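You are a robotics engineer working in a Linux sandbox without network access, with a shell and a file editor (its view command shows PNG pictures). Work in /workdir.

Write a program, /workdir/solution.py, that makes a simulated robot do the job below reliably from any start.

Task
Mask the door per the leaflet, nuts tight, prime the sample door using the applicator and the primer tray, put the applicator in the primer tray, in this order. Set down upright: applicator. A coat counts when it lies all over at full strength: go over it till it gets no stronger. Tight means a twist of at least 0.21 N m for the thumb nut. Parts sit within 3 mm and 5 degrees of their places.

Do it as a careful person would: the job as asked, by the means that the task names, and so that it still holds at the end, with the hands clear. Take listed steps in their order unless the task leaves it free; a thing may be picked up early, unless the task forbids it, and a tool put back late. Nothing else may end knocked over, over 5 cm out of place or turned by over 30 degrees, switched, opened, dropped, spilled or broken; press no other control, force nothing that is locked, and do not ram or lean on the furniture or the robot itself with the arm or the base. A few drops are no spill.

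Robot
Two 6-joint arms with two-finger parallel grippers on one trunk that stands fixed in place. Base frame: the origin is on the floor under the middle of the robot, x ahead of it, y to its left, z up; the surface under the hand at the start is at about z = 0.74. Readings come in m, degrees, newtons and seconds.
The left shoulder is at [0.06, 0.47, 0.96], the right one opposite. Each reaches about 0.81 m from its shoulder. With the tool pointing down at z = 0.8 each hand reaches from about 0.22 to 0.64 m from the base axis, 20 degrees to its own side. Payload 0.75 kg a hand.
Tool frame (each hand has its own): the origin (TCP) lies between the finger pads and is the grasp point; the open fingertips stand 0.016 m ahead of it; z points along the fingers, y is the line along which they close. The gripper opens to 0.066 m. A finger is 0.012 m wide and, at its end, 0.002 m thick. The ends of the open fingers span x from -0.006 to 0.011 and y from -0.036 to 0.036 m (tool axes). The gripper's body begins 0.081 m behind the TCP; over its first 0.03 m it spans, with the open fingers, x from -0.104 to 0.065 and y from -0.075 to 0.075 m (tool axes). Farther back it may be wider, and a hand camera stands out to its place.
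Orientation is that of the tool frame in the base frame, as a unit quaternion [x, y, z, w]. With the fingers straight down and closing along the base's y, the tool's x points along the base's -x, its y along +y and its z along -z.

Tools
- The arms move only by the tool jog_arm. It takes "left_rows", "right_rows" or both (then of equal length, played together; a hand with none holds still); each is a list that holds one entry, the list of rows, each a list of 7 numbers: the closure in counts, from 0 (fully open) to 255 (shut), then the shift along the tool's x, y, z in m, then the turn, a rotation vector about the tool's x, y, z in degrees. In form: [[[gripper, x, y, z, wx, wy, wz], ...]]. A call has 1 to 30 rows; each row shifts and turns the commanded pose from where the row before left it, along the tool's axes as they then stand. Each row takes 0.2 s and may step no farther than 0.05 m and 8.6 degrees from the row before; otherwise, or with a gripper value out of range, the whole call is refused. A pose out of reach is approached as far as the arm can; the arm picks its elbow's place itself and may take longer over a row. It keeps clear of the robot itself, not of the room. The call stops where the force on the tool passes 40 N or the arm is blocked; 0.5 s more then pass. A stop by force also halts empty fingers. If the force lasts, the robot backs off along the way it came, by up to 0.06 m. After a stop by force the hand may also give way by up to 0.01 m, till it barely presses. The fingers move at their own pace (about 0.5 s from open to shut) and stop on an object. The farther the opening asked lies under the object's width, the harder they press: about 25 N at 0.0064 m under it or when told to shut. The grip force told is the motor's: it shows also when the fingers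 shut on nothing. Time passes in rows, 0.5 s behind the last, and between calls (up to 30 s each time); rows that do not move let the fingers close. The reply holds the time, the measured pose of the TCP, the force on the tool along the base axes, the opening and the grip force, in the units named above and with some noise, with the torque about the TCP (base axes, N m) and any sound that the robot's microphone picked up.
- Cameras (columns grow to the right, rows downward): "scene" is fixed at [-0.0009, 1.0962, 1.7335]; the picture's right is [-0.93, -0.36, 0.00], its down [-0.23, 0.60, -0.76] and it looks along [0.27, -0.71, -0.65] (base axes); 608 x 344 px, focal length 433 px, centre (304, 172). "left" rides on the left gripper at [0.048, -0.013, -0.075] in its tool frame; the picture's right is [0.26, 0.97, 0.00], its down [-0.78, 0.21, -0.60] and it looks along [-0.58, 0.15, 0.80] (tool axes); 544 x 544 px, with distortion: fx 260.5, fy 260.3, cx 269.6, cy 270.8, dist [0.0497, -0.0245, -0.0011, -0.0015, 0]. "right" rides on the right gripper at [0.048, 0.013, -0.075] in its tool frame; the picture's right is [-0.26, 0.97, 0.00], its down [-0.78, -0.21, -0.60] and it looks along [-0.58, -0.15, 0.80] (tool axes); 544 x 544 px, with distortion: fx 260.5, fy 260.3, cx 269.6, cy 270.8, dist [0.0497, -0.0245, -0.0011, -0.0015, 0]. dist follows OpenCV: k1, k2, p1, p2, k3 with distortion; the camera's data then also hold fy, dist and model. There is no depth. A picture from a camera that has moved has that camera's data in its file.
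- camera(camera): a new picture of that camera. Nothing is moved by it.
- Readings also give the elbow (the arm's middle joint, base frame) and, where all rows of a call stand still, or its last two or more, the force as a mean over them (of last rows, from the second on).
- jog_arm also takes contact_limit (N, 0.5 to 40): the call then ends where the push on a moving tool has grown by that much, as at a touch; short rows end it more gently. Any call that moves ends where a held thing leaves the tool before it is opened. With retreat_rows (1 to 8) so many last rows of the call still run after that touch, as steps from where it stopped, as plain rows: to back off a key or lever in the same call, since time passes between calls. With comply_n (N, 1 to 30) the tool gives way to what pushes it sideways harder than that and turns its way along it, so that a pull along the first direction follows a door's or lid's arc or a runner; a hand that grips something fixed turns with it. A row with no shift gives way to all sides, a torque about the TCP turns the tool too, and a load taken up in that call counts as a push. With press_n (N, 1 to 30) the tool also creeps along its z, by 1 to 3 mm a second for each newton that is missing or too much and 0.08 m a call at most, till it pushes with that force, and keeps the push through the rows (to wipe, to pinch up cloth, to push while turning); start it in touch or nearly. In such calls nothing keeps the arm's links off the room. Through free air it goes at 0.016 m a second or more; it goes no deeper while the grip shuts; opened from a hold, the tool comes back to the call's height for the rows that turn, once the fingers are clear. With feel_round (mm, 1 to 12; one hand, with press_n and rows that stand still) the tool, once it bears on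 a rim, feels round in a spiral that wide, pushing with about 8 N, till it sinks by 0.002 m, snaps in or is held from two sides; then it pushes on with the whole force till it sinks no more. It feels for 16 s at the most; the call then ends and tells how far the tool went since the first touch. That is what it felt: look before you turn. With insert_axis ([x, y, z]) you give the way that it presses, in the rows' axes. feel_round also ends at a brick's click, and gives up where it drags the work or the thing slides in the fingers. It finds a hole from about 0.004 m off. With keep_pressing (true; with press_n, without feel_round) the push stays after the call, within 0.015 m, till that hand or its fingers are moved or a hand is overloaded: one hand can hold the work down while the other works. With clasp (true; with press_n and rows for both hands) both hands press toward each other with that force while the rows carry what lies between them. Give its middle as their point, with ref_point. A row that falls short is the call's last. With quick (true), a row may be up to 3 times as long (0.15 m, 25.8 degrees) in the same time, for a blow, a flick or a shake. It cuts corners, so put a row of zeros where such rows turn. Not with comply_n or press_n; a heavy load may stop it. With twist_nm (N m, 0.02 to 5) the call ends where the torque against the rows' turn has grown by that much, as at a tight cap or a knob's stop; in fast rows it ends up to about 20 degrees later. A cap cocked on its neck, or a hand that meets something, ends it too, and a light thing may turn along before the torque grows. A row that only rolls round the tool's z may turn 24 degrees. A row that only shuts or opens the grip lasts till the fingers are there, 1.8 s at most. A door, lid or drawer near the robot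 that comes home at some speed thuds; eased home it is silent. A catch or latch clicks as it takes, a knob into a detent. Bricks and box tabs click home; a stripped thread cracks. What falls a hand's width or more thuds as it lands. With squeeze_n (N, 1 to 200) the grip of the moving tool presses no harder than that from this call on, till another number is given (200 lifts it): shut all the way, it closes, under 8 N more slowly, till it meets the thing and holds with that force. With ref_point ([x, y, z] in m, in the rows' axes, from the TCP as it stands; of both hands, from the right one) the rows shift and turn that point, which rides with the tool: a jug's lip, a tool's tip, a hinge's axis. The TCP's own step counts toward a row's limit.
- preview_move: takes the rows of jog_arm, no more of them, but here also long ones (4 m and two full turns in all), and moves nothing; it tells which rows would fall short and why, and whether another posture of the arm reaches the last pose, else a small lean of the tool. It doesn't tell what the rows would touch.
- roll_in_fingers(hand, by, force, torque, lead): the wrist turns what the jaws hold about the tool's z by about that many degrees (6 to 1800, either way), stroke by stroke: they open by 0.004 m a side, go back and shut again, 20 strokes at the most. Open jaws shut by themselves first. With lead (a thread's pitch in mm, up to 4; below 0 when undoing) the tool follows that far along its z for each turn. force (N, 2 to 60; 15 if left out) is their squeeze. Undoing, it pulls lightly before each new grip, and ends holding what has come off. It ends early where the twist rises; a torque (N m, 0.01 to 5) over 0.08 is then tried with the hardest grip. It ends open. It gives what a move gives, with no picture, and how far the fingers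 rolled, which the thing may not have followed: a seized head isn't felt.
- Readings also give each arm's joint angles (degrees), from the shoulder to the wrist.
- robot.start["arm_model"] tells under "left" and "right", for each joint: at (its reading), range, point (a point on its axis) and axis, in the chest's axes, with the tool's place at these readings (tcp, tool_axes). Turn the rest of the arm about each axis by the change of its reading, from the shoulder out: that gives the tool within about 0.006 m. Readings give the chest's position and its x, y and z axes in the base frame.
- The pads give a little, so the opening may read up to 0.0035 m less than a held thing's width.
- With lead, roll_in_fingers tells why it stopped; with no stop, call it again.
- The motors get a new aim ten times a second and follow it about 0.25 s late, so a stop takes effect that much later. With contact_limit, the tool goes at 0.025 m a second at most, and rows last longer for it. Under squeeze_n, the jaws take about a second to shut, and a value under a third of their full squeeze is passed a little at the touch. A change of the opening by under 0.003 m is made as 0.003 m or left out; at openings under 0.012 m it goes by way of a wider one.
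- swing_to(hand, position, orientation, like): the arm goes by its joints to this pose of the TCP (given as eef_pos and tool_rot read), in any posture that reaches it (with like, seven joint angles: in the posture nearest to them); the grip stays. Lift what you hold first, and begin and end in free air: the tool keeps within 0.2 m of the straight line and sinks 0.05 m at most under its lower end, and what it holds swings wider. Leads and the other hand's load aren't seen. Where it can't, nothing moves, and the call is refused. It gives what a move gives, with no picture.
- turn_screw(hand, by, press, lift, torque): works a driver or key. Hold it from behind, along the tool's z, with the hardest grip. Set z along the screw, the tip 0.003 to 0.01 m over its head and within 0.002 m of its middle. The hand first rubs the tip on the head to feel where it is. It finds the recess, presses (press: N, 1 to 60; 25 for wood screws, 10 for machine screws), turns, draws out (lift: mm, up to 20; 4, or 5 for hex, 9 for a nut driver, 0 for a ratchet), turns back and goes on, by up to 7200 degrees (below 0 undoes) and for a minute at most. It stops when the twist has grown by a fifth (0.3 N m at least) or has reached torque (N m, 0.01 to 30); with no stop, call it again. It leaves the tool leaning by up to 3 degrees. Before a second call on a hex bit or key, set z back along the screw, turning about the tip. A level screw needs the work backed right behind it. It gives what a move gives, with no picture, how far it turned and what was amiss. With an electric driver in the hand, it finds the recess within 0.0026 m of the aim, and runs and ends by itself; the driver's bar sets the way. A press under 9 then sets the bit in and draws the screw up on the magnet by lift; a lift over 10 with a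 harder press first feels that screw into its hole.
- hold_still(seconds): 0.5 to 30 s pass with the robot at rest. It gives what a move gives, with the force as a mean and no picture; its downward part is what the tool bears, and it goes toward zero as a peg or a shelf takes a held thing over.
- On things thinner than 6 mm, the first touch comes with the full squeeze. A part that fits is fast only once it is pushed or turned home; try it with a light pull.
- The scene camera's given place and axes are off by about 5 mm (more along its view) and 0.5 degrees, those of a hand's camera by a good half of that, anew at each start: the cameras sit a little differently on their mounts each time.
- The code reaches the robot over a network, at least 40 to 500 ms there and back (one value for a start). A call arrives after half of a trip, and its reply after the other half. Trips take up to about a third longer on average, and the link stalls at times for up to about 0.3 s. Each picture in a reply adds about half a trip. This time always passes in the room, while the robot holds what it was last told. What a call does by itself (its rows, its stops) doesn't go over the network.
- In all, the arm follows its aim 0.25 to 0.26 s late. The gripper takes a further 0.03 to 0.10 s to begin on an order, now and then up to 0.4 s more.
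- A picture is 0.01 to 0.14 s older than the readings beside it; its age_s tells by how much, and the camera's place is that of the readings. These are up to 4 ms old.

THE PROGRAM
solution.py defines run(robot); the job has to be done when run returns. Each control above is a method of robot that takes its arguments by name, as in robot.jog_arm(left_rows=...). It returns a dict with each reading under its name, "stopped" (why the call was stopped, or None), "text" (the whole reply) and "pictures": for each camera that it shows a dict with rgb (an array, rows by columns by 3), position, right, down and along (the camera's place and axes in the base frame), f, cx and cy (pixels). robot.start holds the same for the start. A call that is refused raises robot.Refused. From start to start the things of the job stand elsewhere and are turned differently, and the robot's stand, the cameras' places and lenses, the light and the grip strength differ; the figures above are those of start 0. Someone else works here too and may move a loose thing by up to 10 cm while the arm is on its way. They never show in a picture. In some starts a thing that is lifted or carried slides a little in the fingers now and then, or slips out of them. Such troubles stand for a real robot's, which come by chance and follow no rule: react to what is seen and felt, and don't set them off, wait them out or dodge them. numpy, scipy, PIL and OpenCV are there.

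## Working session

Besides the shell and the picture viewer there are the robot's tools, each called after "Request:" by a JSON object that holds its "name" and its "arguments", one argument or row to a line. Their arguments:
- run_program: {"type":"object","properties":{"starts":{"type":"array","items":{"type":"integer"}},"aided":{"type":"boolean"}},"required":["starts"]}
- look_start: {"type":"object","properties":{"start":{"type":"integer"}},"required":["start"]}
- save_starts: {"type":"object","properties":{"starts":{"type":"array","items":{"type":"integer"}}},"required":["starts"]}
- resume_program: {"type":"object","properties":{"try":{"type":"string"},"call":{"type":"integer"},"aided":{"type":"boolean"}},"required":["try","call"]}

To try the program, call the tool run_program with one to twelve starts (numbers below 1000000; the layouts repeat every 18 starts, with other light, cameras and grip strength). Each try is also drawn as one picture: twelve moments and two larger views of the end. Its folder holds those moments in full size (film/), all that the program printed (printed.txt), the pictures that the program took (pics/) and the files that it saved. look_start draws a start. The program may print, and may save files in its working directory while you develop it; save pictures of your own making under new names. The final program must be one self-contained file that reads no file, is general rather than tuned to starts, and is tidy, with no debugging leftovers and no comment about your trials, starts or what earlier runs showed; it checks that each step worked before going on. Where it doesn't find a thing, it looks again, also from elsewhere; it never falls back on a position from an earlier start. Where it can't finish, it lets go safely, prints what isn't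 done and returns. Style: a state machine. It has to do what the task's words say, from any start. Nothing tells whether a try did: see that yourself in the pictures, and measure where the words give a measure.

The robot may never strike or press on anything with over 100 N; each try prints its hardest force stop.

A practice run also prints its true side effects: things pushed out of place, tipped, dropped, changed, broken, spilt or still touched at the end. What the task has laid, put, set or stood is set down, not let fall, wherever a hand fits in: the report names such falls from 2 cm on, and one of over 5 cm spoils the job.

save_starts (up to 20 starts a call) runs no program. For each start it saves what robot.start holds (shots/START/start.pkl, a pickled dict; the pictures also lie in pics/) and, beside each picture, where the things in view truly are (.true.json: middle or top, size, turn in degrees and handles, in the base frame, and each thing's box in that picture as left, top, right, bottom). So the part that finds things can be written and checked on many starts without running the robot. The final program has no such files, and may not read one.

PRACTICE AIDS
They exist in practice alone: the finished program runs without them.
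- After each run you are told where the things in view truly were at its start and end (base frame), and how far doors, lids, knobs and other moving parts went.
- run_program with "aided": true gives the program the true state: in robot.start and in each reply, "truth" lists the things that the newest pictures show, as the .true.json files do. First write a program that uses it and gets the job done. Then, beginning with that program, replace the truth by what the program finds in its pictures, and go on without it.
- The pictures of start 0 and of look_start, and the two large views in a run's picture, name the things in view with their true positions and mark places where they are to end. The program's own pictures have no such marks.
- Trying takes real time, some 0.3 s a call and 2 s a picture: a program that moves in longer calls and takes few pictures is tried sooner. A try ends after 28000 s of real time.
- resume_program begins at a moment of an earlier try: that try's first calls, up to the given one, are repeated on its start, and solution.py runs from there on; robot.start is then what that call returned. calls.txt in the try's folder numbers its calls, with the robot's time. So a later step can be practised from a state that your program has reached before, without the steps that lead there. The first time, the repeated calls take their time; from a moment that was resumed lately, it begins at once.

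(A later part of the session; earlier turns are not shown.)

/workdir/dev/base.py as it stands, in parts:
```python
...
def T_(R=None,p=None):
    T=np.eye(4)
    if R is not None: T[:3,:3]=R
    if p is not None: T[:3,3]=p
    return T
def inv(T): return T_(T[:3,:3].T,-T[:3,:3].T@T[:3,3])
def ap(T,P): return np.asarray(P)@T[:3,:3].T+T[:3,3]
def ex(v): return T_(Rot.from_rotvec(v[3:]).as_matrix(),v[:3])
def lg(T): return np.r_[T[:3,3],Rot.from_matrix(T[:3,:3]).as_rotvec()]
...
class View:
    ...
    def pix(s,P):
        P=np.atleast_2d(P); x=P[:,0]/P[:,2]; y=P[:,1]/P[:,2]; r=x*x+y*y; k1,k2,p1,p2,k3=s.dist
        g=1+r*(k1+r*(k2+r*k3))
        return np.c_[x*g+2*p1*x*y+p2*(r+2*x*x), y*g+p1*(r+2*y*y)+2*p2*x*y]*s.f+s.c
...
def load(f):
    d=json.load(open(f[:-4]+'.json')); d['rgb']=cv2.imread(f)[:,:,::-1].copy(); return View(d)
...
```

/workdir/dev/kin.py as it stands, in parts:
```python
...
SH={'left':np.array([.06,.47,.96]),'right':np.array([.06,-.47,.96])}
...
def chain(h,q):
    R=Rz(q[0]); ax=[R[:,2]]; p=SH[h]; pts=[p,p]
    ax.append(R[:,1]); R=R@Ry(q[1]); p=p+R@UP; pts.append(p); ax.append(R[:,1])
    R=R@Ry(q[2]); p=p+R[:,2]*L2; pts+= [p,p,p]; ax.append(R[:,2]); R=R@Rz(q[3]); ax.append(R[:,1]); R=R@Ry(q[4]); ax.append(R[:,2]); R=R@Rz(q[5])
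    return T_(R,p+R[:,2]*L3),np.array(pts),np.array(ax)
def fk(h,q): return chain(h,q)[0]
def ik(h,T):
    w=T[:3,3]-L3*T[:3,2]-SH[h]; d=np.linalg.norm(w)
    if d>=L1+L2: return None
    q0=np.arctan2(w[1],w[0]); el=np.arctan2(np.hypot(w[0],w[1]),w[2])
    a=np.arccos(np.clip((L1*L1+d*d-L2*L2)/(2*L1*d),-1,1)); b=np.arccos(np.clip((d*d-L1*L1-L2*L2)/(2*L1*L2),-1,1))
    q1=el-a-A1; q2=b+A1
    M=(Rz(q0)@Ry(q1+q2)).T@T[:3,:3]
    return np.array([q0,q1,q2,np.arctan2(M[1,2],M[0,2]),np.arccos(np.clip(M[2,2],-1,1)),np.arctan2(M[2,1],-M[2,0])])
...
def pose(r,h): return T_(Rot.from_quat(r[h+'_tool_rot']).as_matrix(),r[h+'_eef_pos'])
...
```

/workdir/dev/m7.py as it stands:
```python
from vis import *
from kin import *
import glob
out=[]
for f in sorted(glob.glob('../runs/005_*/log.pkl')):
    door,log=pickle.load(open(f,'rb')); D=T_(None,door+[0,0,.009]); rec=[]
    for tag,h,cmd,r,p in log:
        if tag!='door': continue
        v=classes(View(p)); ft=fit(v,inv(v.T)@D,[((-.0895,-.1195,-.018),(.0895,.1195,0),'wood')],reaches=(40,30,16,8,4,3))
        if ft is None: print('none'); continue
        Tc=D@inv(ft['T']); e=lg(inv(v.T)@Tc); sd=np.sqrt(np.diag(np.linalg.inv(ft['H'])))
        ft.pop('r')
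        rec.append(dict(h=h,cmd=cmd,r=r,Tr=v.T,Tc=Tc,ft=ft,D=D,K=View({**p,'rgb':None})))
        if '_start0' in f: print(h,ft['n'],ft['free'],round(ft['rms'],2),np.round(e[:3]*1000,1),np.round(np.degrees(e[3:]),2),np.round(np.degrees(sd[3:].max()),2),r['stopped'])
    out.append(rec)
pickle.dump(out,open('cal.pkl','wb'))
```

View /workdir/view/a.png

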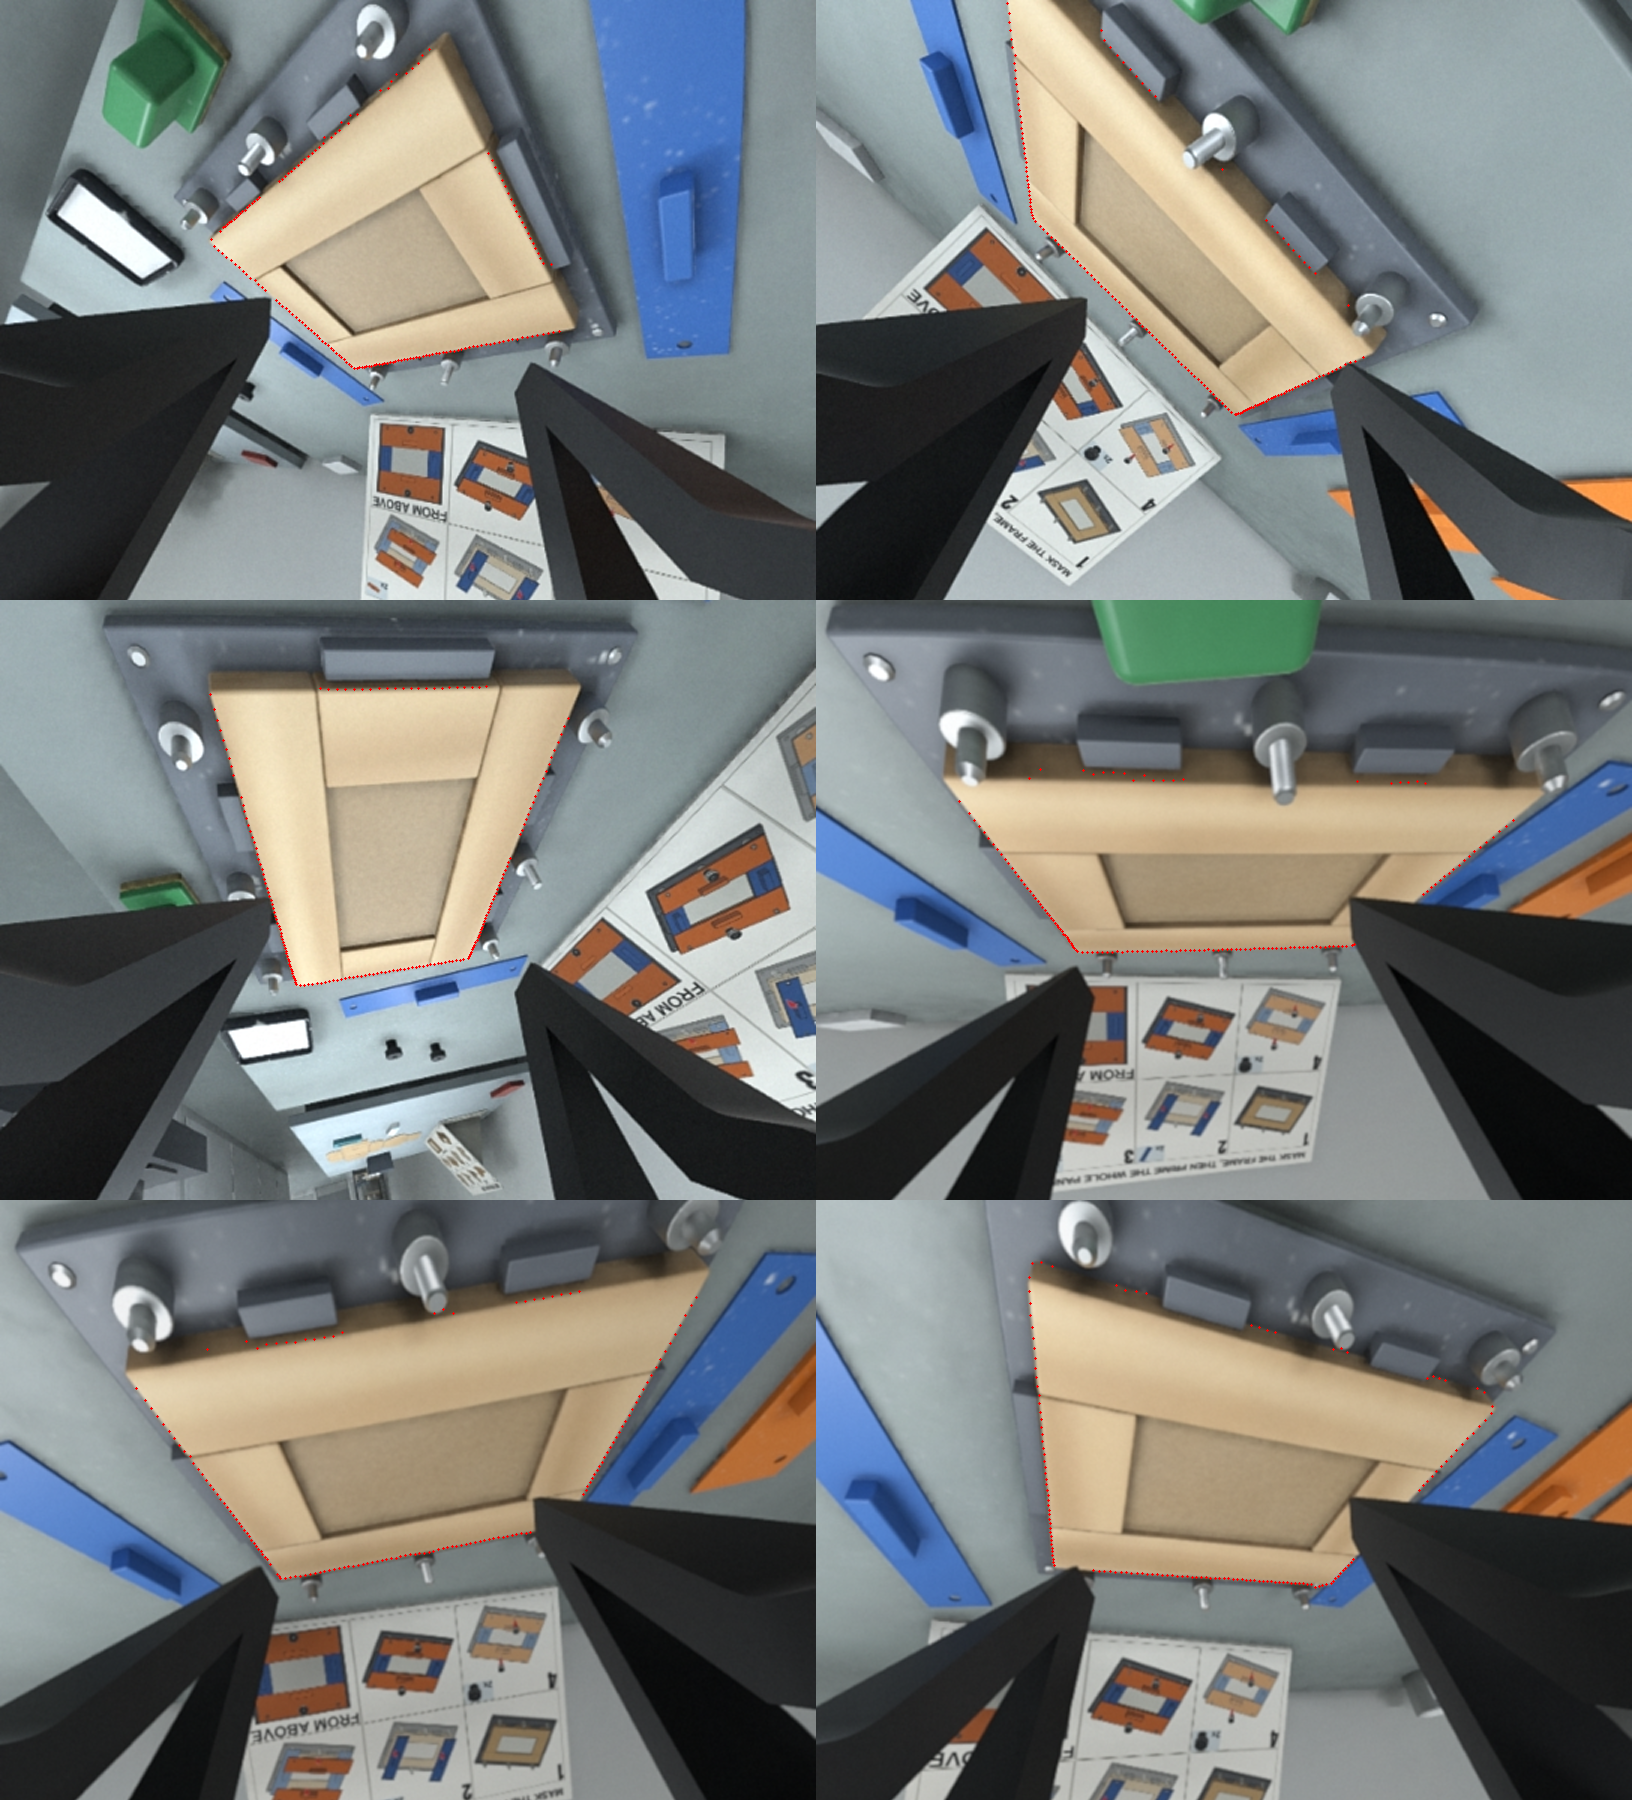

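```bash
cd /workdir/dev; cat > vis.py <<'EOF'
from base import *
def chroma(rgb):
    a=np.log(cv2.GaussianBlur(rgb.astype(np.float32),(0,0),0.8)+8)
    return a[...,0]-a[...,1], a[...,2]-a[...,1], np.exp(a.mean(2))-8
def cast(rgb):
    u,v,l=chroma(rgb); m=(l>62)&(l<227)&(np.hypot(u,v)<0.25)
    u,v=u[m],v[m]; c=np.array([np.median(u),np.median(v)])
    for _ in range(3):
        k=np.hypot(u-c[0],v-c[1])<0.1; c=np.array([np.median(u[k]),np.median(v[k])])
    return c
def classes(vw,c=None):
    if c is None: c=cast(vw.rgb)
    u,v,l=chroma(vw.rgb); u-=c[0]; v-=c[1]
    vw.l=l
    wood=(u-v>0.16)&(u-v<0.7)&(v<-0.1)&(l>70)&(u>-0.03)
    if wood.any(): wood&=l>0.66*np.percentile(l[wood],70)
    vw.m={'wood':wood,'orange':(u-v>0.62)&(v<-0.25)&(u>0.2)&(l>35),'blue':(v-u>0.24)&(v>0.14)&(l>45),'green':(u+v<-0.36)&(u<-0.2)&(l>30)}
    dark=(l<58)&(np.hypot(u,v)<0.3)
    dark=cv2.morphologyEx(dark.astype(np.uint8),cv2.MORPH_OPEN,np.ones((7,7),np.uint8))
    vw.block=cv2.dilate(dark,np.ones((3,3),np.uint8)).astype(np.float32)
    vw.f32=vw.rgb.astype(np.float32)*np.exp([-c[0],0,-c[1]]).astype(np.float32)
    return vw
CH={'wood':(.6,.4,0),'blue':(-1,0,1),'orange':(1,0,-1),'green':(-.5,1,-.5)}
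def samp(img,uv,mode=cv2.INTER_LINEAR,border=0):
    return cv2.remap(img,uv[...,0].astype(np.float32),uv[...,1].astype(np.float32),mode,borderValue=border)
def rect(x0,x1,y0,y1,z=0,inward=1,step=0.004,trim=0.003):
    P=[];D=[];I=[]; c=np.array([(x0,y0,z),(x1,y0,z),(x1,y1,z),(x0,y1,z)])
    for a,b in zip(c,np.roll(c,-1,0)):
        L=np.linalg.norm(b-a); d=(b-a)/L; s=np.linspace(trim,L-trim,int(L/step))
        P.append(a+s[:,None]*d); D.append(np.tile(d,(len(s),1))); I.append(np.tile(inward*np.cross([0,0,1],d),(len(s),1)))
    return np.vstack(P),np.vstack(D),np.vstack(I)
def find_edges(vw,T,P,D,I,cls,reach,wall=0,inner=False):
    eye=inv(T)[:3,3]
    P=P-np.outer(((eye-P)*I).sum(1)<0,[0,0,wall])
    Pc=ap(T,P); ok=(Pc[:,2]>0.02)&(np.abs(Pc[:,:2]).max(1)<1.15*Pc[:,2])
    P,D,I=P[ok],D[ok],I[ok]
    if len(P)==0: return P,np.zeros((0,2)),np.zeros((0,2)),0
    uv=vw.pix(ap(T,P)); d=vw.pix(ap(T,P+1e-4*D))-uv; i=vw.pix(ap(T,P+1e-4*I))-uv
    n=np.c_[d[:,1],-d[:,0]]; n/=np.linalg.norm(n,axis=1)[:,None]; n*=-np.sign((n*i).sum(1))[:,None]
    line=lambda c,t: c[:,None]+np.asarray(t,float)[None,:,None]*n[:,None]
    mask=vw.m[cls].astype(np.float32)
    free=samp(vw.block,line(uv,[-3,0,3]),border=1).max(1)<0.01
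    if inner: q=uv; ok=samp(mask,line(uv,[-3])).min(1)>.5
    else:
        t=np.arange(-reach-2,reach+3.)
        pr=samp(mask,line(uv,t))>0.5
        hit=pr[:,:-3]&pr[:,1:-2]&~pr[:,2:-1]&~pr[:,3:]; tt=t[1:-2]+0.5
        cost=np.where(hit,np.abs(tt),1e3); k=cost.argmin(1); ok=cost.min(1)<1e3
        q=uv+tt[k][:,None]*n
    ok&=samp(vw.block,line(q,[-3,0,3]),border=1).max(1)<0.01
    s=np.arange(-4,4.01,0.25); tn=np.c_[-n[:,1],n[:,0]]
    ch=vw.f32@np.float32(CH[cls])
    y=sum(samp(ch,line(q+o*tn,s),cv2.INTER_CUBIC) for o in(-1,0,1))/3
    g=np.maximum(y[:,:-4]-y[:,4:],0); top=g.max(1); ok&=top>6; g=np.maximum(g-0.5*top[:,None],0)
    off=(g*s[2:-2]).sum(1)/(g.sum(1)+1e-9)
    q=q+off[:,None]*n
    return P[ok],q[ok],n[ok],free.sum()
def fit(vw,T,parts,reaches=(30,16,8,4,3),sig=(0.02,0.1),dbg=False):
    T0=T.copy()
    for reach in reaches:
      for rep in range(2):
        E=[find_edges(vw,T,*e,cls,reach,wall,inner) for e,cls,wall,inner in parts if reach<=4 or not inner]
        P,q,n=(np.vstack([e[k] for e in E]) for k in range(3)); nfree=sum(e[3] for e in E)
        if len(P)<12: return None
        Tk=T.copy()
        def res(x):
            return ((vw.pix(ap(Tk@ex(x),P))-q)*n).sum(1)
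        x=np.zeros(6)
        for it in range(5):
            r=res(x); J=np.array([(res(x+1e-6*e)-r)/1e-6 for e in np.eye(6)]).T
            sc=max(0.5,reach/6); w=1/(1+(r/sc)**2)/sc**2
            pr=lambda x: lg(T0@inv(Tk@ex(x)))/np.repeat(sig,3)
            r0=pr(x); J0=np.array([(pr(x+1e-6*e)-r0)/1e-6 for e in np.eye(6)]).T
            H=J.T@(J*w[:,None])+J0.T@J0
            x-=np.linalg.solve(H,J.T@(w*r)+J0.T@r0)
        T=Tk@ex(x)
    r=res(x); inl=np.abs(r)<1
    return dict(T=T,n=inl.sum(),free=nfree,rms=np.sqrt((r[inl]**2).mean()),H=J.T@(J*w[:,None]),P=P,q=q,r=r,nrm=n)
def door_model(a=.0005,b=.0003): return [(rect(-.09+a,.09-a,-.12+a,.12-a),'wood',0,False),(rect(-.045-b,.045+b,-.075-b,.075+b,inward=-1),'wood',0,True)]
DOOR=door_model()
EOF
sed -i "s/\[((-.0895,-.1195,-.018),(.0895,.1195,0),'wood')\]/DOOR/; s/ft.pop('r')/pass/; s/if '_start0' in f/if 0/" m7.py; python3 m7.py
cat > m9.py <<'EOF'
from vis import *
from kin import *
out=pickle.load(open('cal.pkl','rb'))
def jac(f,n):
    r=f(np.zeros(n)); return r,np.array([(f(1e-6*e)-r)/1e-6 for e in np.eye(n)]).T
def gtorque(h,q):
    T,pts,ax=chain(h,q); m=[(.8,(pts[1]+pts[2])/2,2),(.7,(pts[2]+pts[3])/2,3),(.8,pts[3]+T[:3,2]*.08,6)]
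    return np.array([sum(np.cross(c-pts[j],[0,0,-9.81*k])@ax[j] for k,c,n in m if j<n) for j in range(6)])
for k,rec in enumerate(out):
  for h in SH:
    R=[a for a in rec if a['h']==h and a['ft']['n']>0.7*a['ft']['free']]
    for a in R:
        a['Tt']=pose(a['r'],h)
    from scipy.spatial.transform import Rotation
    Ms=[inv(a['Tt'])@a['Tr'] for a in R]; M=T_(Rotation.from_matrix([m[:3,:3] for m in Ms]).mean().as_matrix(),np.mean([m[:3,3] for m in Ms],0))
    for a in R: a['q']=ik(h,a['Tr']@inv(M)); a['g']=gtorque(h,a['q']); a['e']=ik(h,a['cmd'])-a['q']
    def mk(mode):
        def f(x):
            o=[]
            for a in R:
                dq=x[:6].copy()
                if mode>=1: dq[1]+=x[12]*a['g'][1]*.01; dq[2]+=x[13]*a['g'][2]*.01; dq[3]+=x[14]*a['g'][3]*.01; dq[4]+=x[15]*a['g'][4]*.01
                if mode>=2: dq+=x[16:22]*np.tanh(a['e']/.003)
                Tc=fk(h,a['q']+dq)@M@ex(x[6:12])
                e=lg(inv(a['Tc'])@Tc); o.append(np.r_[e[:3]*1000,np.degrees(e[3:])*4])
            return np.r_[np.ravel(o),x[6:9]/.002,x[9:12]/.004,x[:6]/.05,x[12:]*.1]
        return f
    for mode in (0,1,2):
        s=least_squares(mk(mode),np.zeros(22),loss='soft_l1'); e=s.fun[:6*len(R)].reshape(-1,6)
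        print(k,h,mode,len(R),'rms mm',np.round(e[:,:3].std(0),2),'deg',np.round(e[:,3:].std(0)/4,2),'off',np.round(np.degrees(s.x[:6]),2),'cam',np.round(s.x[6:9]*1000,1),np.round(np.degrees(s.x[9:12]),2),np.round(np.degrees(s.x[12:16]*.01),2) if mode else '',np.round(np.degrees(s.x[16:]),2) if mode>1 else '')
EOF
python3 m9.py
```

```text
0 left 0 26 rms mm [0.75 0.8  0.43] deg [0.1  0.1  0.05] off [ 0.89 -0.56  0.86 -2.45 -0.48 -2.12] cam [ 1.4 -2.4  0.4] [-0.22  0.08  0.03]  
0 left 1 26 rms mm [0.65 0.74 0.41] deg [0.11 0.11 0.06] off [ 0.89 -0.62  0.05 -2.45 -0.45 -2.12] cam [ 1.4 -2.4  0.4] [-0.21  0.08  0.03] [ 0.01  0.25  0.03 -0.35] 
0 left 2 26 rms mm [0.66 0.72 0.4 ] deg [0.1  0.11 0.06] off [ 0.89 -0.64  0.01 -2.45 -0.49 -2.11] cam [ 1.4 -2.3  0.3] [-0.21  0.09  0.03] [ 0.01  0.26  0.01 -0.31] [-0.03 -0.02 -0.02 -0.03 -0.03 -0.04]
0 right 0 26 rms mm [1.22 0.95 0.66] deg [0.11 0.18 0.09] off [ 0.49  0.5  -0.42 -2.05  0.77 -0.31] cam [ 1.9 -2.8  5.6] [-0.08  0.03  0.  ]  
0 right 1 26 rms mm [0.96 0.74 0.57] deg [0.14 0.21 0.08] off [ 0.51  0.72  1.17 -2.05  0.82 -0.25] cam [ 1.8 -2.7  5.6] [-0.04  0.02 -0.01] [-0.03 -0.49 -0.55 -0.35] 
0 right 2 26 rms mm [0.94 0.72 0.57] deg [0.15 0.21 0.09] off [ 0.5   0.64  1.58 -2.06  0.81 -0.24] cam [ 1.8 -2.7  5.6] [-0.03  0.03 -0.  ] [-0.01 -0.62 -0.55 -0.32] [-0.01 -0.   -0.04  0.01 -0.    0.01]
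1 left 0 25 rms mm [1.6  1.61 0.61] deg [0.13 0.2  0.12] off [ 0.07 -0.75  1.04 -2.04 -2.17 -0.31] cam [ 0.5 -3.1 -2. ] [-0.18  0.03  0.01]  
1 left 1 25 rms mm [1.43 1.42 0.55] deg [0.17 0.19 0.13] off [ 0.05 -1.03 -0.21 -1.99 -2.15 -0.35] cam [ 0.6 -3.2 -1.7] [-0.18  0.04  0.02] [ 0.03  0.41  0.67 -0.62] 
1 left 2 25 rms mm [1.45 1.37 0.5 ] deg [0.17 0.19 0.13] off [ 0.06 -1.07 -0.08 -1.98 -2.12 -0.34] cam [ 0.5 -3.3 -1.4] [-0.19  0.03  0.01] [ 0.03  0.37  0.71 -0.59] [ 0.05  0.03  0.01 -0.04 -0.03 -0.04]
1 right 0 26 rms mm [0.82 0.41 0.32] deg [0.07 0.17 0.09] off [ 0.69  0.55 -0.89 -1.76  0.37  1.6 ] cam [1.  0.2 6.2] [-0.16  0.02  0.01]  
1 right 1 26 rms mm [0.8  0.38 0.3 ] deg [0.07 0.17 0.09] off [ 0.69  0.57 -0.45 -1.76  0.37  1.6 ] cam [1.  0.2 6.3] [-0.16  0.02  0.01] [-0.   -0.14  0.    0.09] 
1 right 2 26 rms mm [0.79 0.37 0.3 ] deg [0.07 0.17 0.1 ] off [ 0.68  0.59 -0.5  -1.67  0.37  1.59] cam [1.  0.2 6.2] [-0.17  0.01  0.01] [-0.   -0.12  0.04  0.06] [-0.03  0.    0.02 -0.09  0.02 -0.01]
2 left 0 26 rms mm [1.06 1.23 0.66] deg [0.14 0.2  0.13] off [ 0.    0.49 -0.6   1.76  1.2  -2.09] cam [-1.8  0.9  1.7] [0.42 0.11 0.09]  
2 left 1 26 rms mm [1.01 1.04 0.46] deg [0.17 0.18 0.11] off [ 0.01  0.9   0.16  1.73  1.18 -2.08] cam [-1.9  1.1  1.6] [0.44 0.11 0.09] [-0.06 -0.26 -0.53  0.05] 
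2 left 2 26 rms mm [0.98 1.02 0.46] deg [0.17 0.18 0.11] off [-0.01  0.82  0.21  1.75  1.19 -2.09] cam [-1.8  1.1  1.7] [0.44 0.11 0.09] [-0.05 -0.28 -0.56  0.06] [ 0.04 -0.02  0.    0.04 -0.01  0.01]
2 right 0 26 rms mm [1.21 0.53 0.44] deg [0.12 0.19 0.15] off [ 0.99  0.7  -1.09 -2.92  0.54  2.34] cam [ 3.1 -1.   3.2] [ 0.28 -0.25 -0.17]  
2 right 1 26 rms mm [1.09 0.5  0.44] deg [0.12 0.2  0.16] off [ 0.99  0.67  0.18 -2.91  0.43  2.33] cam [ 3.1 -1.1  3.2] [ 0.29 -0.26 -0.17] [ 0.   -0.38 -0.13  0.78] 
2 right 2 26 rms mm [1.08 0.5  0.43] deg [0.12 0.2  0.15] off [ 0.99  0.68  0.28 -2.92  0.46  2.33] cam [ 3.1 -1.2  3.4] [ 0.29 -0.25 -0.17] [-0.   -0.41 -0.11  0.76] [ 0.02  0.01  0.01  0.01  0.02 -0.01]
3 left 0 26 rms mm [0.71 1.09 0.74] deg [0.39 0.25 0.2 ] off [ 1.78 -0.4  -0.25 -3.83  1.4   2.26] cam [-0.4 -0.9 -1.4] [0.   0.06 0.07]  
3 left 1 26 rms mm [0.73 1.06 0.8 ] deg [0.37 0.24 0.19] off [ 1.79 -0.53  0.39 -3.81  1.43  2.27] cam [-0.6 -1.1 -1.2] [0.   0.03 0.05] [ 0.02 -0.21  0.2   1.39] 
3 left 2 26 rms mm [0.7  1.1  0.87] deg [0.34 0.24 0.18] off [ 1.78 -0.59  0.78 -3.85  1.51  2.29] cam [-0.5 -1.2 -0.9] [-0.03  0.06  0.07] [ 0.02 -0.33  0.25  1.31] [ 0.04 -0.01  0.01  0.01  0.15 -0.01]
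3 right 0 26 rms mm [0.72 0.49 0.32] deg [0.09 0.14 0.1 ] off [ 0.36  0.54 -0.74 -1.15  0.4   0.73] cam [-0.6  3.6  2.6] [0.07 0.1  0.09]  
3 right 1 26 rms mm [0.62 0.44 0.32] deg [0.1  0.14 0.1 ] off [ 0.36  0.53  0.29 -1.14  0.4   0.73] cam [-0.6  3.6  2.6] [0.09 0.1  0.09] [ 0.   -0.31 -0.25  0.11] 
3 right 2 26 rms mm [0.59 0.45 0.27] deg [0.1  0.13 0.11] off [ 0.36  0.66  0.15 -1.15  0.4   0.73] cam [-0.6  3.5  2.8] [0.08 0.1  0.09] [-0.02 -0.27 -0.18  0.33] [0.01 0.03 0.05 0.03 0.03 0.06]
```

```bash
cd /workdir/dev; cat > m10.py <<'EOF'
from vis import *
from kin import *
out=pickle.load(open('cal.pkl','rb'))
def gtorque(h,q):
    T,pts,ax=chain(h,q); m=[(.8,(pts[1]+pts[2])/2,2),(.7,(pts[2]+pts[3])/2,3),(.8,pts[3]+T[:3,2]*.08,6)]
    return np.array([sum(np.cross(c-pts[j],[0,0,-9.81*k])@ax[j] for k,c,n in m if j<n) for j in range(6)])
for k,rec in enumerate(out):
  for h in SH:
    R=[a for a in rec if a['h']==h and a['ft']['n']>0.7*a['ft']['free']]
    for a in R: a['Tt']=pose(a['r'],h)
    Ms=[inv(a['Tt'])@a['Tr'] for a in R]; M=T_(Rot.from_matrix([m[:3,:3] for m in Ms]).mean().as_matrix(),np.mean([m[:3,3] for m in Ms],0))
    if k==0: print(np.std([lg(inv(M)@m) for m in Ms],0))
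    for a in R: a['q']=ik(h,a['Tr']@inv(M)); a['g']=gtorque(h,a['q']); a['e']=ik(h,a['cmd'])-a['q']; a['L']=np.linalg.cholesky(np.linalg.inv(np.linalg.inv(a['ft']['H'])*4+np.diag([2e-4]*3+[1e-3]*3)**2)).T
    def errs(x,mode):
        o=[]
        for a in R:
            dq=x[:6].copy()
            if mode&1: dq[1:5]+=x[12:16]*a['g'][1:5]*.01
            if mode&2: dq+=x[16:22]*np.tanh(a['e']/.003)
            if mode&4: dq+=x[22:28]*(a['q']-np.mean([b['q'] for b in R],0))
            if mode&8: dq[1:5]+=x[28:32]*np.tanh(a['g'][1:5]/.05)*[0,0,1,1]
            Tc=fk(h,a['q']+dq)@M@ex(x[6:12])
            if mode&16: Tc=T_(None,x[32:35])@Tc
            o.append(lg(inv(a['ft']['T'])@inv(Tc)@a['D']))
        return np.array(o)
    for mode in (0,1,2,4,8,16):
        f=lambda x: np.r_[np.ravel([a['L']@e for a,e in zip(R,errs(x,mode))]),x[6:9]/.003,x[9:12]/.004,x[:6]/.05,x[12:]*.1]
        s=least_squares(f,np.zeros(35),loss='soft_l1'); e=errs(s.x,mode)
        ext={0:'',1:np.degrees(s.x[12:16]*.01),2:np.degrees(s.x[16:22]),4:s.x[22:28]*100,8:np.degrees(s.x[28:32]),16:s.x[32:35]*1000}[mode]
        print(k,h[0],mode,'cost %.0f'%s.cost,'mm',np.round(e[:,:3].std(0)*1000,2),'deg',np.round(np.degrees(e[:,3:].std(0)),2),'off',np.round(np.degrees(s.x[:6]),2),'cam',np.round(s.x[6:9]*1000,1),np.round(np.degrees(s.x[9:12]),2),np.round(ext,2) if mode else '')
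EOF
python3 m10.py
```

```text
[0.0009 0.0005 0.0004 0.0014 0.001  0.0009]
0 l 0 cost 73 mm [0.36 0.38 0.37] deg [0.11 0.1  0.08] off [ 0.9  -0.23  0.41 -2.49 -0.21 -2.1 ] cam [ 1.7 -2.2 -0.7] [-0.29  0.05  0.02] 
0 l 1 cost 56 mm [0.33 0.33 0.26] deg [0.12 0.09 0.06] off [ 0.91 -0.46  0.28 -2.48 -0.23 -2.1 ] cam [ 1.5 -2.  -0.7] [-0.26  0.06  0.02] [ 0.03  0.06 -0.11 -0.29]
0 l 2 cost 71 mm [0.36 0.35 0.38] deg [0.12 0.1  0.07] off [ 0.9  -0.22  0.41 -2.48 -0.21 -2.1 ] cam [ 1.7 -2.2 -0.8] [-0.29  0.04  0.01] [-0.01 -0.01 -0.02 -0.    0.01 -0.02]
0 l 4 cost 49 mm [0.28 0.28 0.24] deg [0.13 0.09 0.06] off [ 0.91 -0.37  0.56 -2.49 -0.24 -2.09] cam [ 1.5 -2.4 -0.1] [-0.27  0.07  0.03] [0.2  0.23 0.02 0.03 0.23 0.01]
0 l 8 cost 72 mm [0.35 0.38 0.38] deg [0.12 0.1  0.08] off [ 0.91 -0.25  0.43 -2.49 -0.25 -2.09] cam [ 1.7 -2.2 -0.6] [-0.3   0.06  0.02] [0.   0.   0.01 0.05]
0 l 16 cost 38 mm [0.24 0.26 0.24] deg [0.08 0.06 0.05] off [ 0.93 -0.06  0.17 -2.48 -0.31 -2.06] cam [ 1.2 -2.8  1. ] [-0.22  0.11  0.05] [-1.96  1.95  1.39]
[0.0004 0.0004 0.0002 0.0014 0.0012 0.0014]
0 r 0 cost 131 mm [0.41 0.42 0.55] deg [0.11 0.26 0.1 ] off [ 0.42 -0.01  0.11 -1.89  0.44 -0.5 ] cam [ 2.6 -4.2  7.2] [-0.11 -0.17 -0.13] 
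0 r 1 cost 91 mm [0.36 0.33 0.54] deg [0.18 0.17 0.08] off [ 0.41  0.7   0.33 -1.88  0.57 -0.44] cam [ 2.1 -3.2  5.6] [-0.12 -0.06 -0.06] [-0.04 -0.18 -0.62 -0.22]
0 r 2 cost 121 mm [0.38 0.39 0.51] deg [0.12 0.25 0.1 ] off [ 0.42  0.    0.09 -1.9   0.46 -0.48] cam [ 2.6 -4.2  7.2] [-0.12 -0.15 -0.13] [ 0.01 -0.03  0.    0.02 -0.    0.03]
0 r 4 cost 87 mm [0.35 0.32 0.57] deg [0.19 0.16 0.1 ] off [ 0.34  0.76 -0.46 -1.95  0.39 -0.45] cam [ 2.1 -1.9  3.4] [-0.12 -0.06 -0.06] [-0.94 -0.38  0.12  0.5   0.22 -0.08]
0 r 8 cost 119 mm [0.42 0.4  0.58] deg [0.14 0.23 0.08] off [ 0.4   0.17 -0.01 -1.87  0.47 -0.48] cam [ 2.5 -3.6  6.3] [-0.1  -0.15 -0.12] [-0.    0.   -0.1  -0.06]
0 r 16 cost 70 mm [0.44 0.36 0.5 ] deg [0.16 0.12 0.07] off [ 0.26  0.12  0.35 -1.9   0.42 -0.53] cam [ 1.5 -4.   5.7] [-0.2   0.03  0.01] [0.86 3.36 2.01]
1 l 0 cost 202 mm [0.62 0.86 0.52] deg [0.2  0.29 0.1 ] off [ 0.08  0.3  -0.   -2.08 -1.64 -0.33] cam [ 1.6 -1.7 -5.8] [-0.4  -0.1  -0.08] 
1 l 1 cost 113 mm [0.51 0.63 0.35] deg [0.23 0.15 0.08] off [ 0.04 -0.82  0.12 -2.   -1.88 -0.37] cam [ 1.  -2.4 -3.6] [-0.28  0.   -0.01] [ 0.08  0.15  0.51 -0.79]
1 l 2 cost 181 mm [0.58 0.78 0.47] deg [0.21 0.29 0.1 ] off [ 0.11  0.29 -0.02 -2.1  -1.57 -0.29] cam [ 1.4 -1.8 -5.8] [-0.41 -0.1  -0.08] [0.01 0.06 0.07 0.01 0.06 0.01]
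1 l 4 cost 78 mm [0.27 0.36 0.23] deg [0.25 0.15 0.07] off [ 0.01 -0.65  0.66 -2.02 -1.65 -0.38] cam [ 1.2 -3.7 -1.1] [-0.28 -0.01 -0.01] [ 0.92  1.06  0.33 -0.53  0.57 -0.02]
1 l 8 cost 168 mm [0.66 0.76 0.62] deg [0.2  0.25 0.09] off [ 0.07  0.02  0.25 -2.07 -1.62 -0.32] cam [ 1.5 -2.2 -4.7] [-0.39 -0.06 -0.05] [ 0.    0.    0.06 -0.2 ]
1 l 16 cost 34 mm [0.21 0.22 0.25] deg [0.09 0.07 0.06] off [ 0.46  0.15 -0.3  -2.02 -1.81  0.07] cam [ 1.1 -2.4 -1.4] [-0.11  0.01  0.  ] [-6.66  2.06  0.37]
1 r 0 cost 49 mm [0.16 0.17 0.27] deg [0.1  0.12 0.04] off [ 0.73  0.26 -0.51 -1.84  0.15  1.67] cam [ 1.  -0.1  7.2] [-0.13  0.01  0.01] 
1 r 1 cost 41 mm [0.15 0.17 0.2 ] deg [0.09 0.13 0.04] off [ 0.73  0.61 -0.67 -1.84  0.21  1.67] cam [1.  0.3 6.6] [-0.16  0.03  0.03] [-0.03  0.   -0.23 -0.12]
1 r 2 cost 47 mm [0.16 0.16 0.25] deg [0.1  0.12 0.05] off [ 0.73  0.28 -0.53 -1.83  0.16  1.67] cam [ 1.1 -0.1  7.2] [-0.13  0.    0.01] [-0.01 -0.01  0.01 -0.01  0.01  0.01]
1 r 4 cost 38 mm [0.14 0.16 0.21] deg [0.09 0.12 0.05] off [ 0.73  0.62 -0.74 -1.87  0.11  1.69] cam [0.9 1.  5.4] [-0.16  0.04  0.04] [-0.56 -0.48 -0.19  0.15  0.04 -0.02]
1 r 8 cost 48 mm [0.16 0.17 0.28] deg [0.1  0.12 0.04] off [ 0.73  0.3  -0.54 -1.84  0.15  1.66] cam [1.  0.  7.1] [-0.13  0.01  0.01] [ 0.    0.   -0.02  0.  ]
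1 r 16 cost 31 mm [0.12 0.18 0.25] deg [0.07 0.11 0.04] off [ 0.74  0.42 -0.41 -1.83  0.09  1.7 ] cam [ 0.8 -0.4  7. ] [-0.21  0.05  0.05] [0.68 0.83 2.23]
2 l 0 cost 200 mm [0.45 0.74 0.75] deg [0.1  0.19 0.1 ] off [ 0.    0.07 -0.18  1.76  0.94 -2.06] cam [-2.1  0.5  3. ] [0.49 0.18 0.12] 
2 l 1 cost 77 mm [0.26 0.34 0.26] deg [0.21 0.11 0.09] off [ 0.05  1.1  -0.04  1.69  1.12 -2.01] cam [-2.1  0.8  1.6] [0.44 0.15 0.1 ] [-0.1  -0.18 -0.68 -0.01]
2 l 2 cost 168 mm [0.45 0.7  0.67] deg [0.12 0.17 0.11] off [-0.03  0.18 -0.28  1.77  0.97 -2.08] cam [-1.9  0.6  2.9] [0.49 0.17 0.11] [ 0.01 -0.09 -0.03 -0.03 -0.05 -0.05]
2 l 4 cost 68 mm [0.26 0.22 0.2 ] deg [0.18 0.09 0.14] off [ 0.07  0.79 -0.63  1.74  0.91 -2.04] cam [-2.   1.6 -0.2] [0.4  0.15 0.1 ] [-1.06 -1.08 -0.06  0.36  0.12 -0.18]
2 l 8 cost 175 mm [0.5  0.69 0.86] deg [0.12 0.18 0.08] off [ 0.01  0.22 -0.26  1.74  0.91 -2.05] cam [-2.4  0.9  2.5] [0.51 0.21 0.13] [ 0.    0.   -0.1   0.08]
2 l 16 cost 35 mm [0.21 0.15 0.21] deg [0.1  0.09 0.05] off [-0.31  0.03  0.36  1.7   0.88 -2.4 ] cam [-2.2  0.4  0.5] [0.31 0.15 0.09] [ 5.67 -1.54  0.89]
2 r 0 cost 96 mm [0.3  0.29 0.31] deg [0.12 0.21 0.08] off [ 1.04  0.13 -0.28 -3.04  0.07  2.41] cam [ 3.5 -1.8  5.1] [ 0.35 -0.37 -0.19] 
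2 r 1 cost 66 mm [0.27 0.24 0.19] deg [0.11 0.19 0.07] off [ 1.02  0.74  0.09 -3.02  0.15  2.41] cam [ 3.3 -1.2  4.2] [ 0.35 -0.31 -0.17] [-0.04 -0.21 -0.25  0.26]
2 r 2 cost 92 mm [0.31 0.28 0.29] deg [0.12 0.21 0.08] off [ 1.04  0.16 -0.33 -3.04  0.06  2.42] cam [ 3.4 -1.7  5. ] [ 0.35 -0.36 -0.18] [-0.   -0.02 -0.01 -0.01 -0.03  0.  ]
2 r 4 cost 61 mm [0.24 0.19 0.18] deg [0.12 0.19 0.08] off [ 1.01  0.63 -0.8  -3.07  0.17  2.43] cam [ 3.2 -0.4  3. ] [ 0.37 -0.3  -0.16] [-0.4  -0.14  0.26  0.22  0.07 -0.03]
2 r 8 cost 94 mm [0.3  0.29 0.32] deg [0.11 0.21 0.09] off [ 1.03  0.2  -0.34 -3.02  0.1   2.4 ] cam [ 3.5 -1.6  4.8] [ 0.36 -0.37 -0.19] [ 0.    0.   -0.04 -0.04]
2 r 16 cost 28 mm [0.13 0.15 0.17] deg [0.06 0.12 0.05] off [ 0.99  0.26 -0.06 -3.04  0.13  2.51] cam [ 2.5 -1.4  3.1] [ 0.22 -0.17 -0.11] [1.27 3.29 1.85]
3 l 0 cost 124 mm [0.26 0.29 0.31] deg [0.26 0.22 0.1 ] off [ 1.49 -0.32 -0.27 -3.5   1.41  1.92] cam [ 0.4 -0.  -1.5] [ 0.02 -0.03 -0.01] 
3 l 1 cost 115 mm [0.25 0.27 0.28] deg [0.23 0.24 0.1 ] off [ 1.5  -0.32  0.09 -3.49  1.47  1.93] cam [ 0.4 -0.4 -1.3] [-0.01 -0.04 -0.02] [-0.   -0.13  0.25  0.24]
3 l 2 cost 123 mm [0.27 0.29 0.31] deg [0.26 0.22 0.1 ] off [ 1.49 -0.31 -0.28 -3.5   1.42  1.92] cam [ 0.4 -0.  -1.6] [ 0.03 -0.03 -0.01] [ 0.   -0.    0.01 -0.01  0.02  0.04]
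3 l 4 cost 116 mm [0.24 0.26 0.29] deg [0.23 0.23 0.1 ] off [ 1.5  -0.3  -0.35 -3.5   1.48  1.93] cam [ 0.4 -0.3 -1.5] [-0.01 -0.04 -0.02] [-0.03 -0.05  0.   -0.18 -0.13 -0.  ]
3 l 8 cost 121 mm [0.25 0.29 0.31] deg [0.24 0.25 0.1 ] off [ 1.49 -0.47 -0.18 -3.49  1.39  1.93] cam [ 0.4 -0.6 -0.9] [ 0.01 -0.04 -0.02] [ 0.   -0.    0.05  0.01]
3 l 16 cost 74 mm [0.21 0.23 0.33] deg [0.19 0.21 0.08] off [ 0.57 -0.37 -0.24 -3.54  1.46  1.04] cam [-0.5 -0.3 -2.4] [-0.12  0.03  0.03] [ 6.9   5.89 -0.97]
3 r 0 cost 64 mm [0.22 0.26 0.28] deg [0.09 0.13 0.04] off [ 0.33  0.13 -0.2  -1.12  0.1   0.7 ] cam [-0.3  2.8  3.9] [0.07 0.06 0.05] 
3 r 1 cost 51 mm [0.21 0.23 0.25] deg [0.07 0.12 0.04] off [ 0.33  0.54  0.02 -1.11  0.19  0.7 ] cam [-0.4  3.3  3.2] [0.07 0.08 0.07] [-0.03 -0.13 -0.23 -0.07]
3 r 2 cost 58 mm [0.22 0.25 0.25] deg [0.08 0.12 0.04] off [ 0.33  0.17 -0.26 -1.11  0.14  0.7 ] cam [-0.3  2.9  3.8] [0.08 0.08 0.06] [ 0.   -0.01  0.02 -0.01  0.    0.04]
3 r 4 cost 47 mm [0.2  0.19 0.23] deg [0.07 0.11 0.06] off [ 0.31  0.53 -0.59 -1.13  0.15  0.68] cam [-0.5  3.9  2.1] [0.07 0.1  0.08] [-0.47 -0.15  0.13  0.12  0.04 -0.07]
3 r 8 cost 61 mm [0.23 0.25 0.27] deg [0.08 0.13 0.05] off [ 0.33  0.2  -0.25 -1.12  0.19  0.71] cam [-0.3  3.   3.6] [0.09 0.06 0.05] [-0.    0.   -0.03 -0.1 ]
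3 r 16 cost 22 mm [0.15 0.15 0.23] deg [0.04 0.07 0.03] off [ 0.09  0.2  -0.03 -1.12  0.13  0.53] cam [-1.1  3.1  2.8] [0.02 0.2  0.15] [-1.01  3.46  1.35]
```

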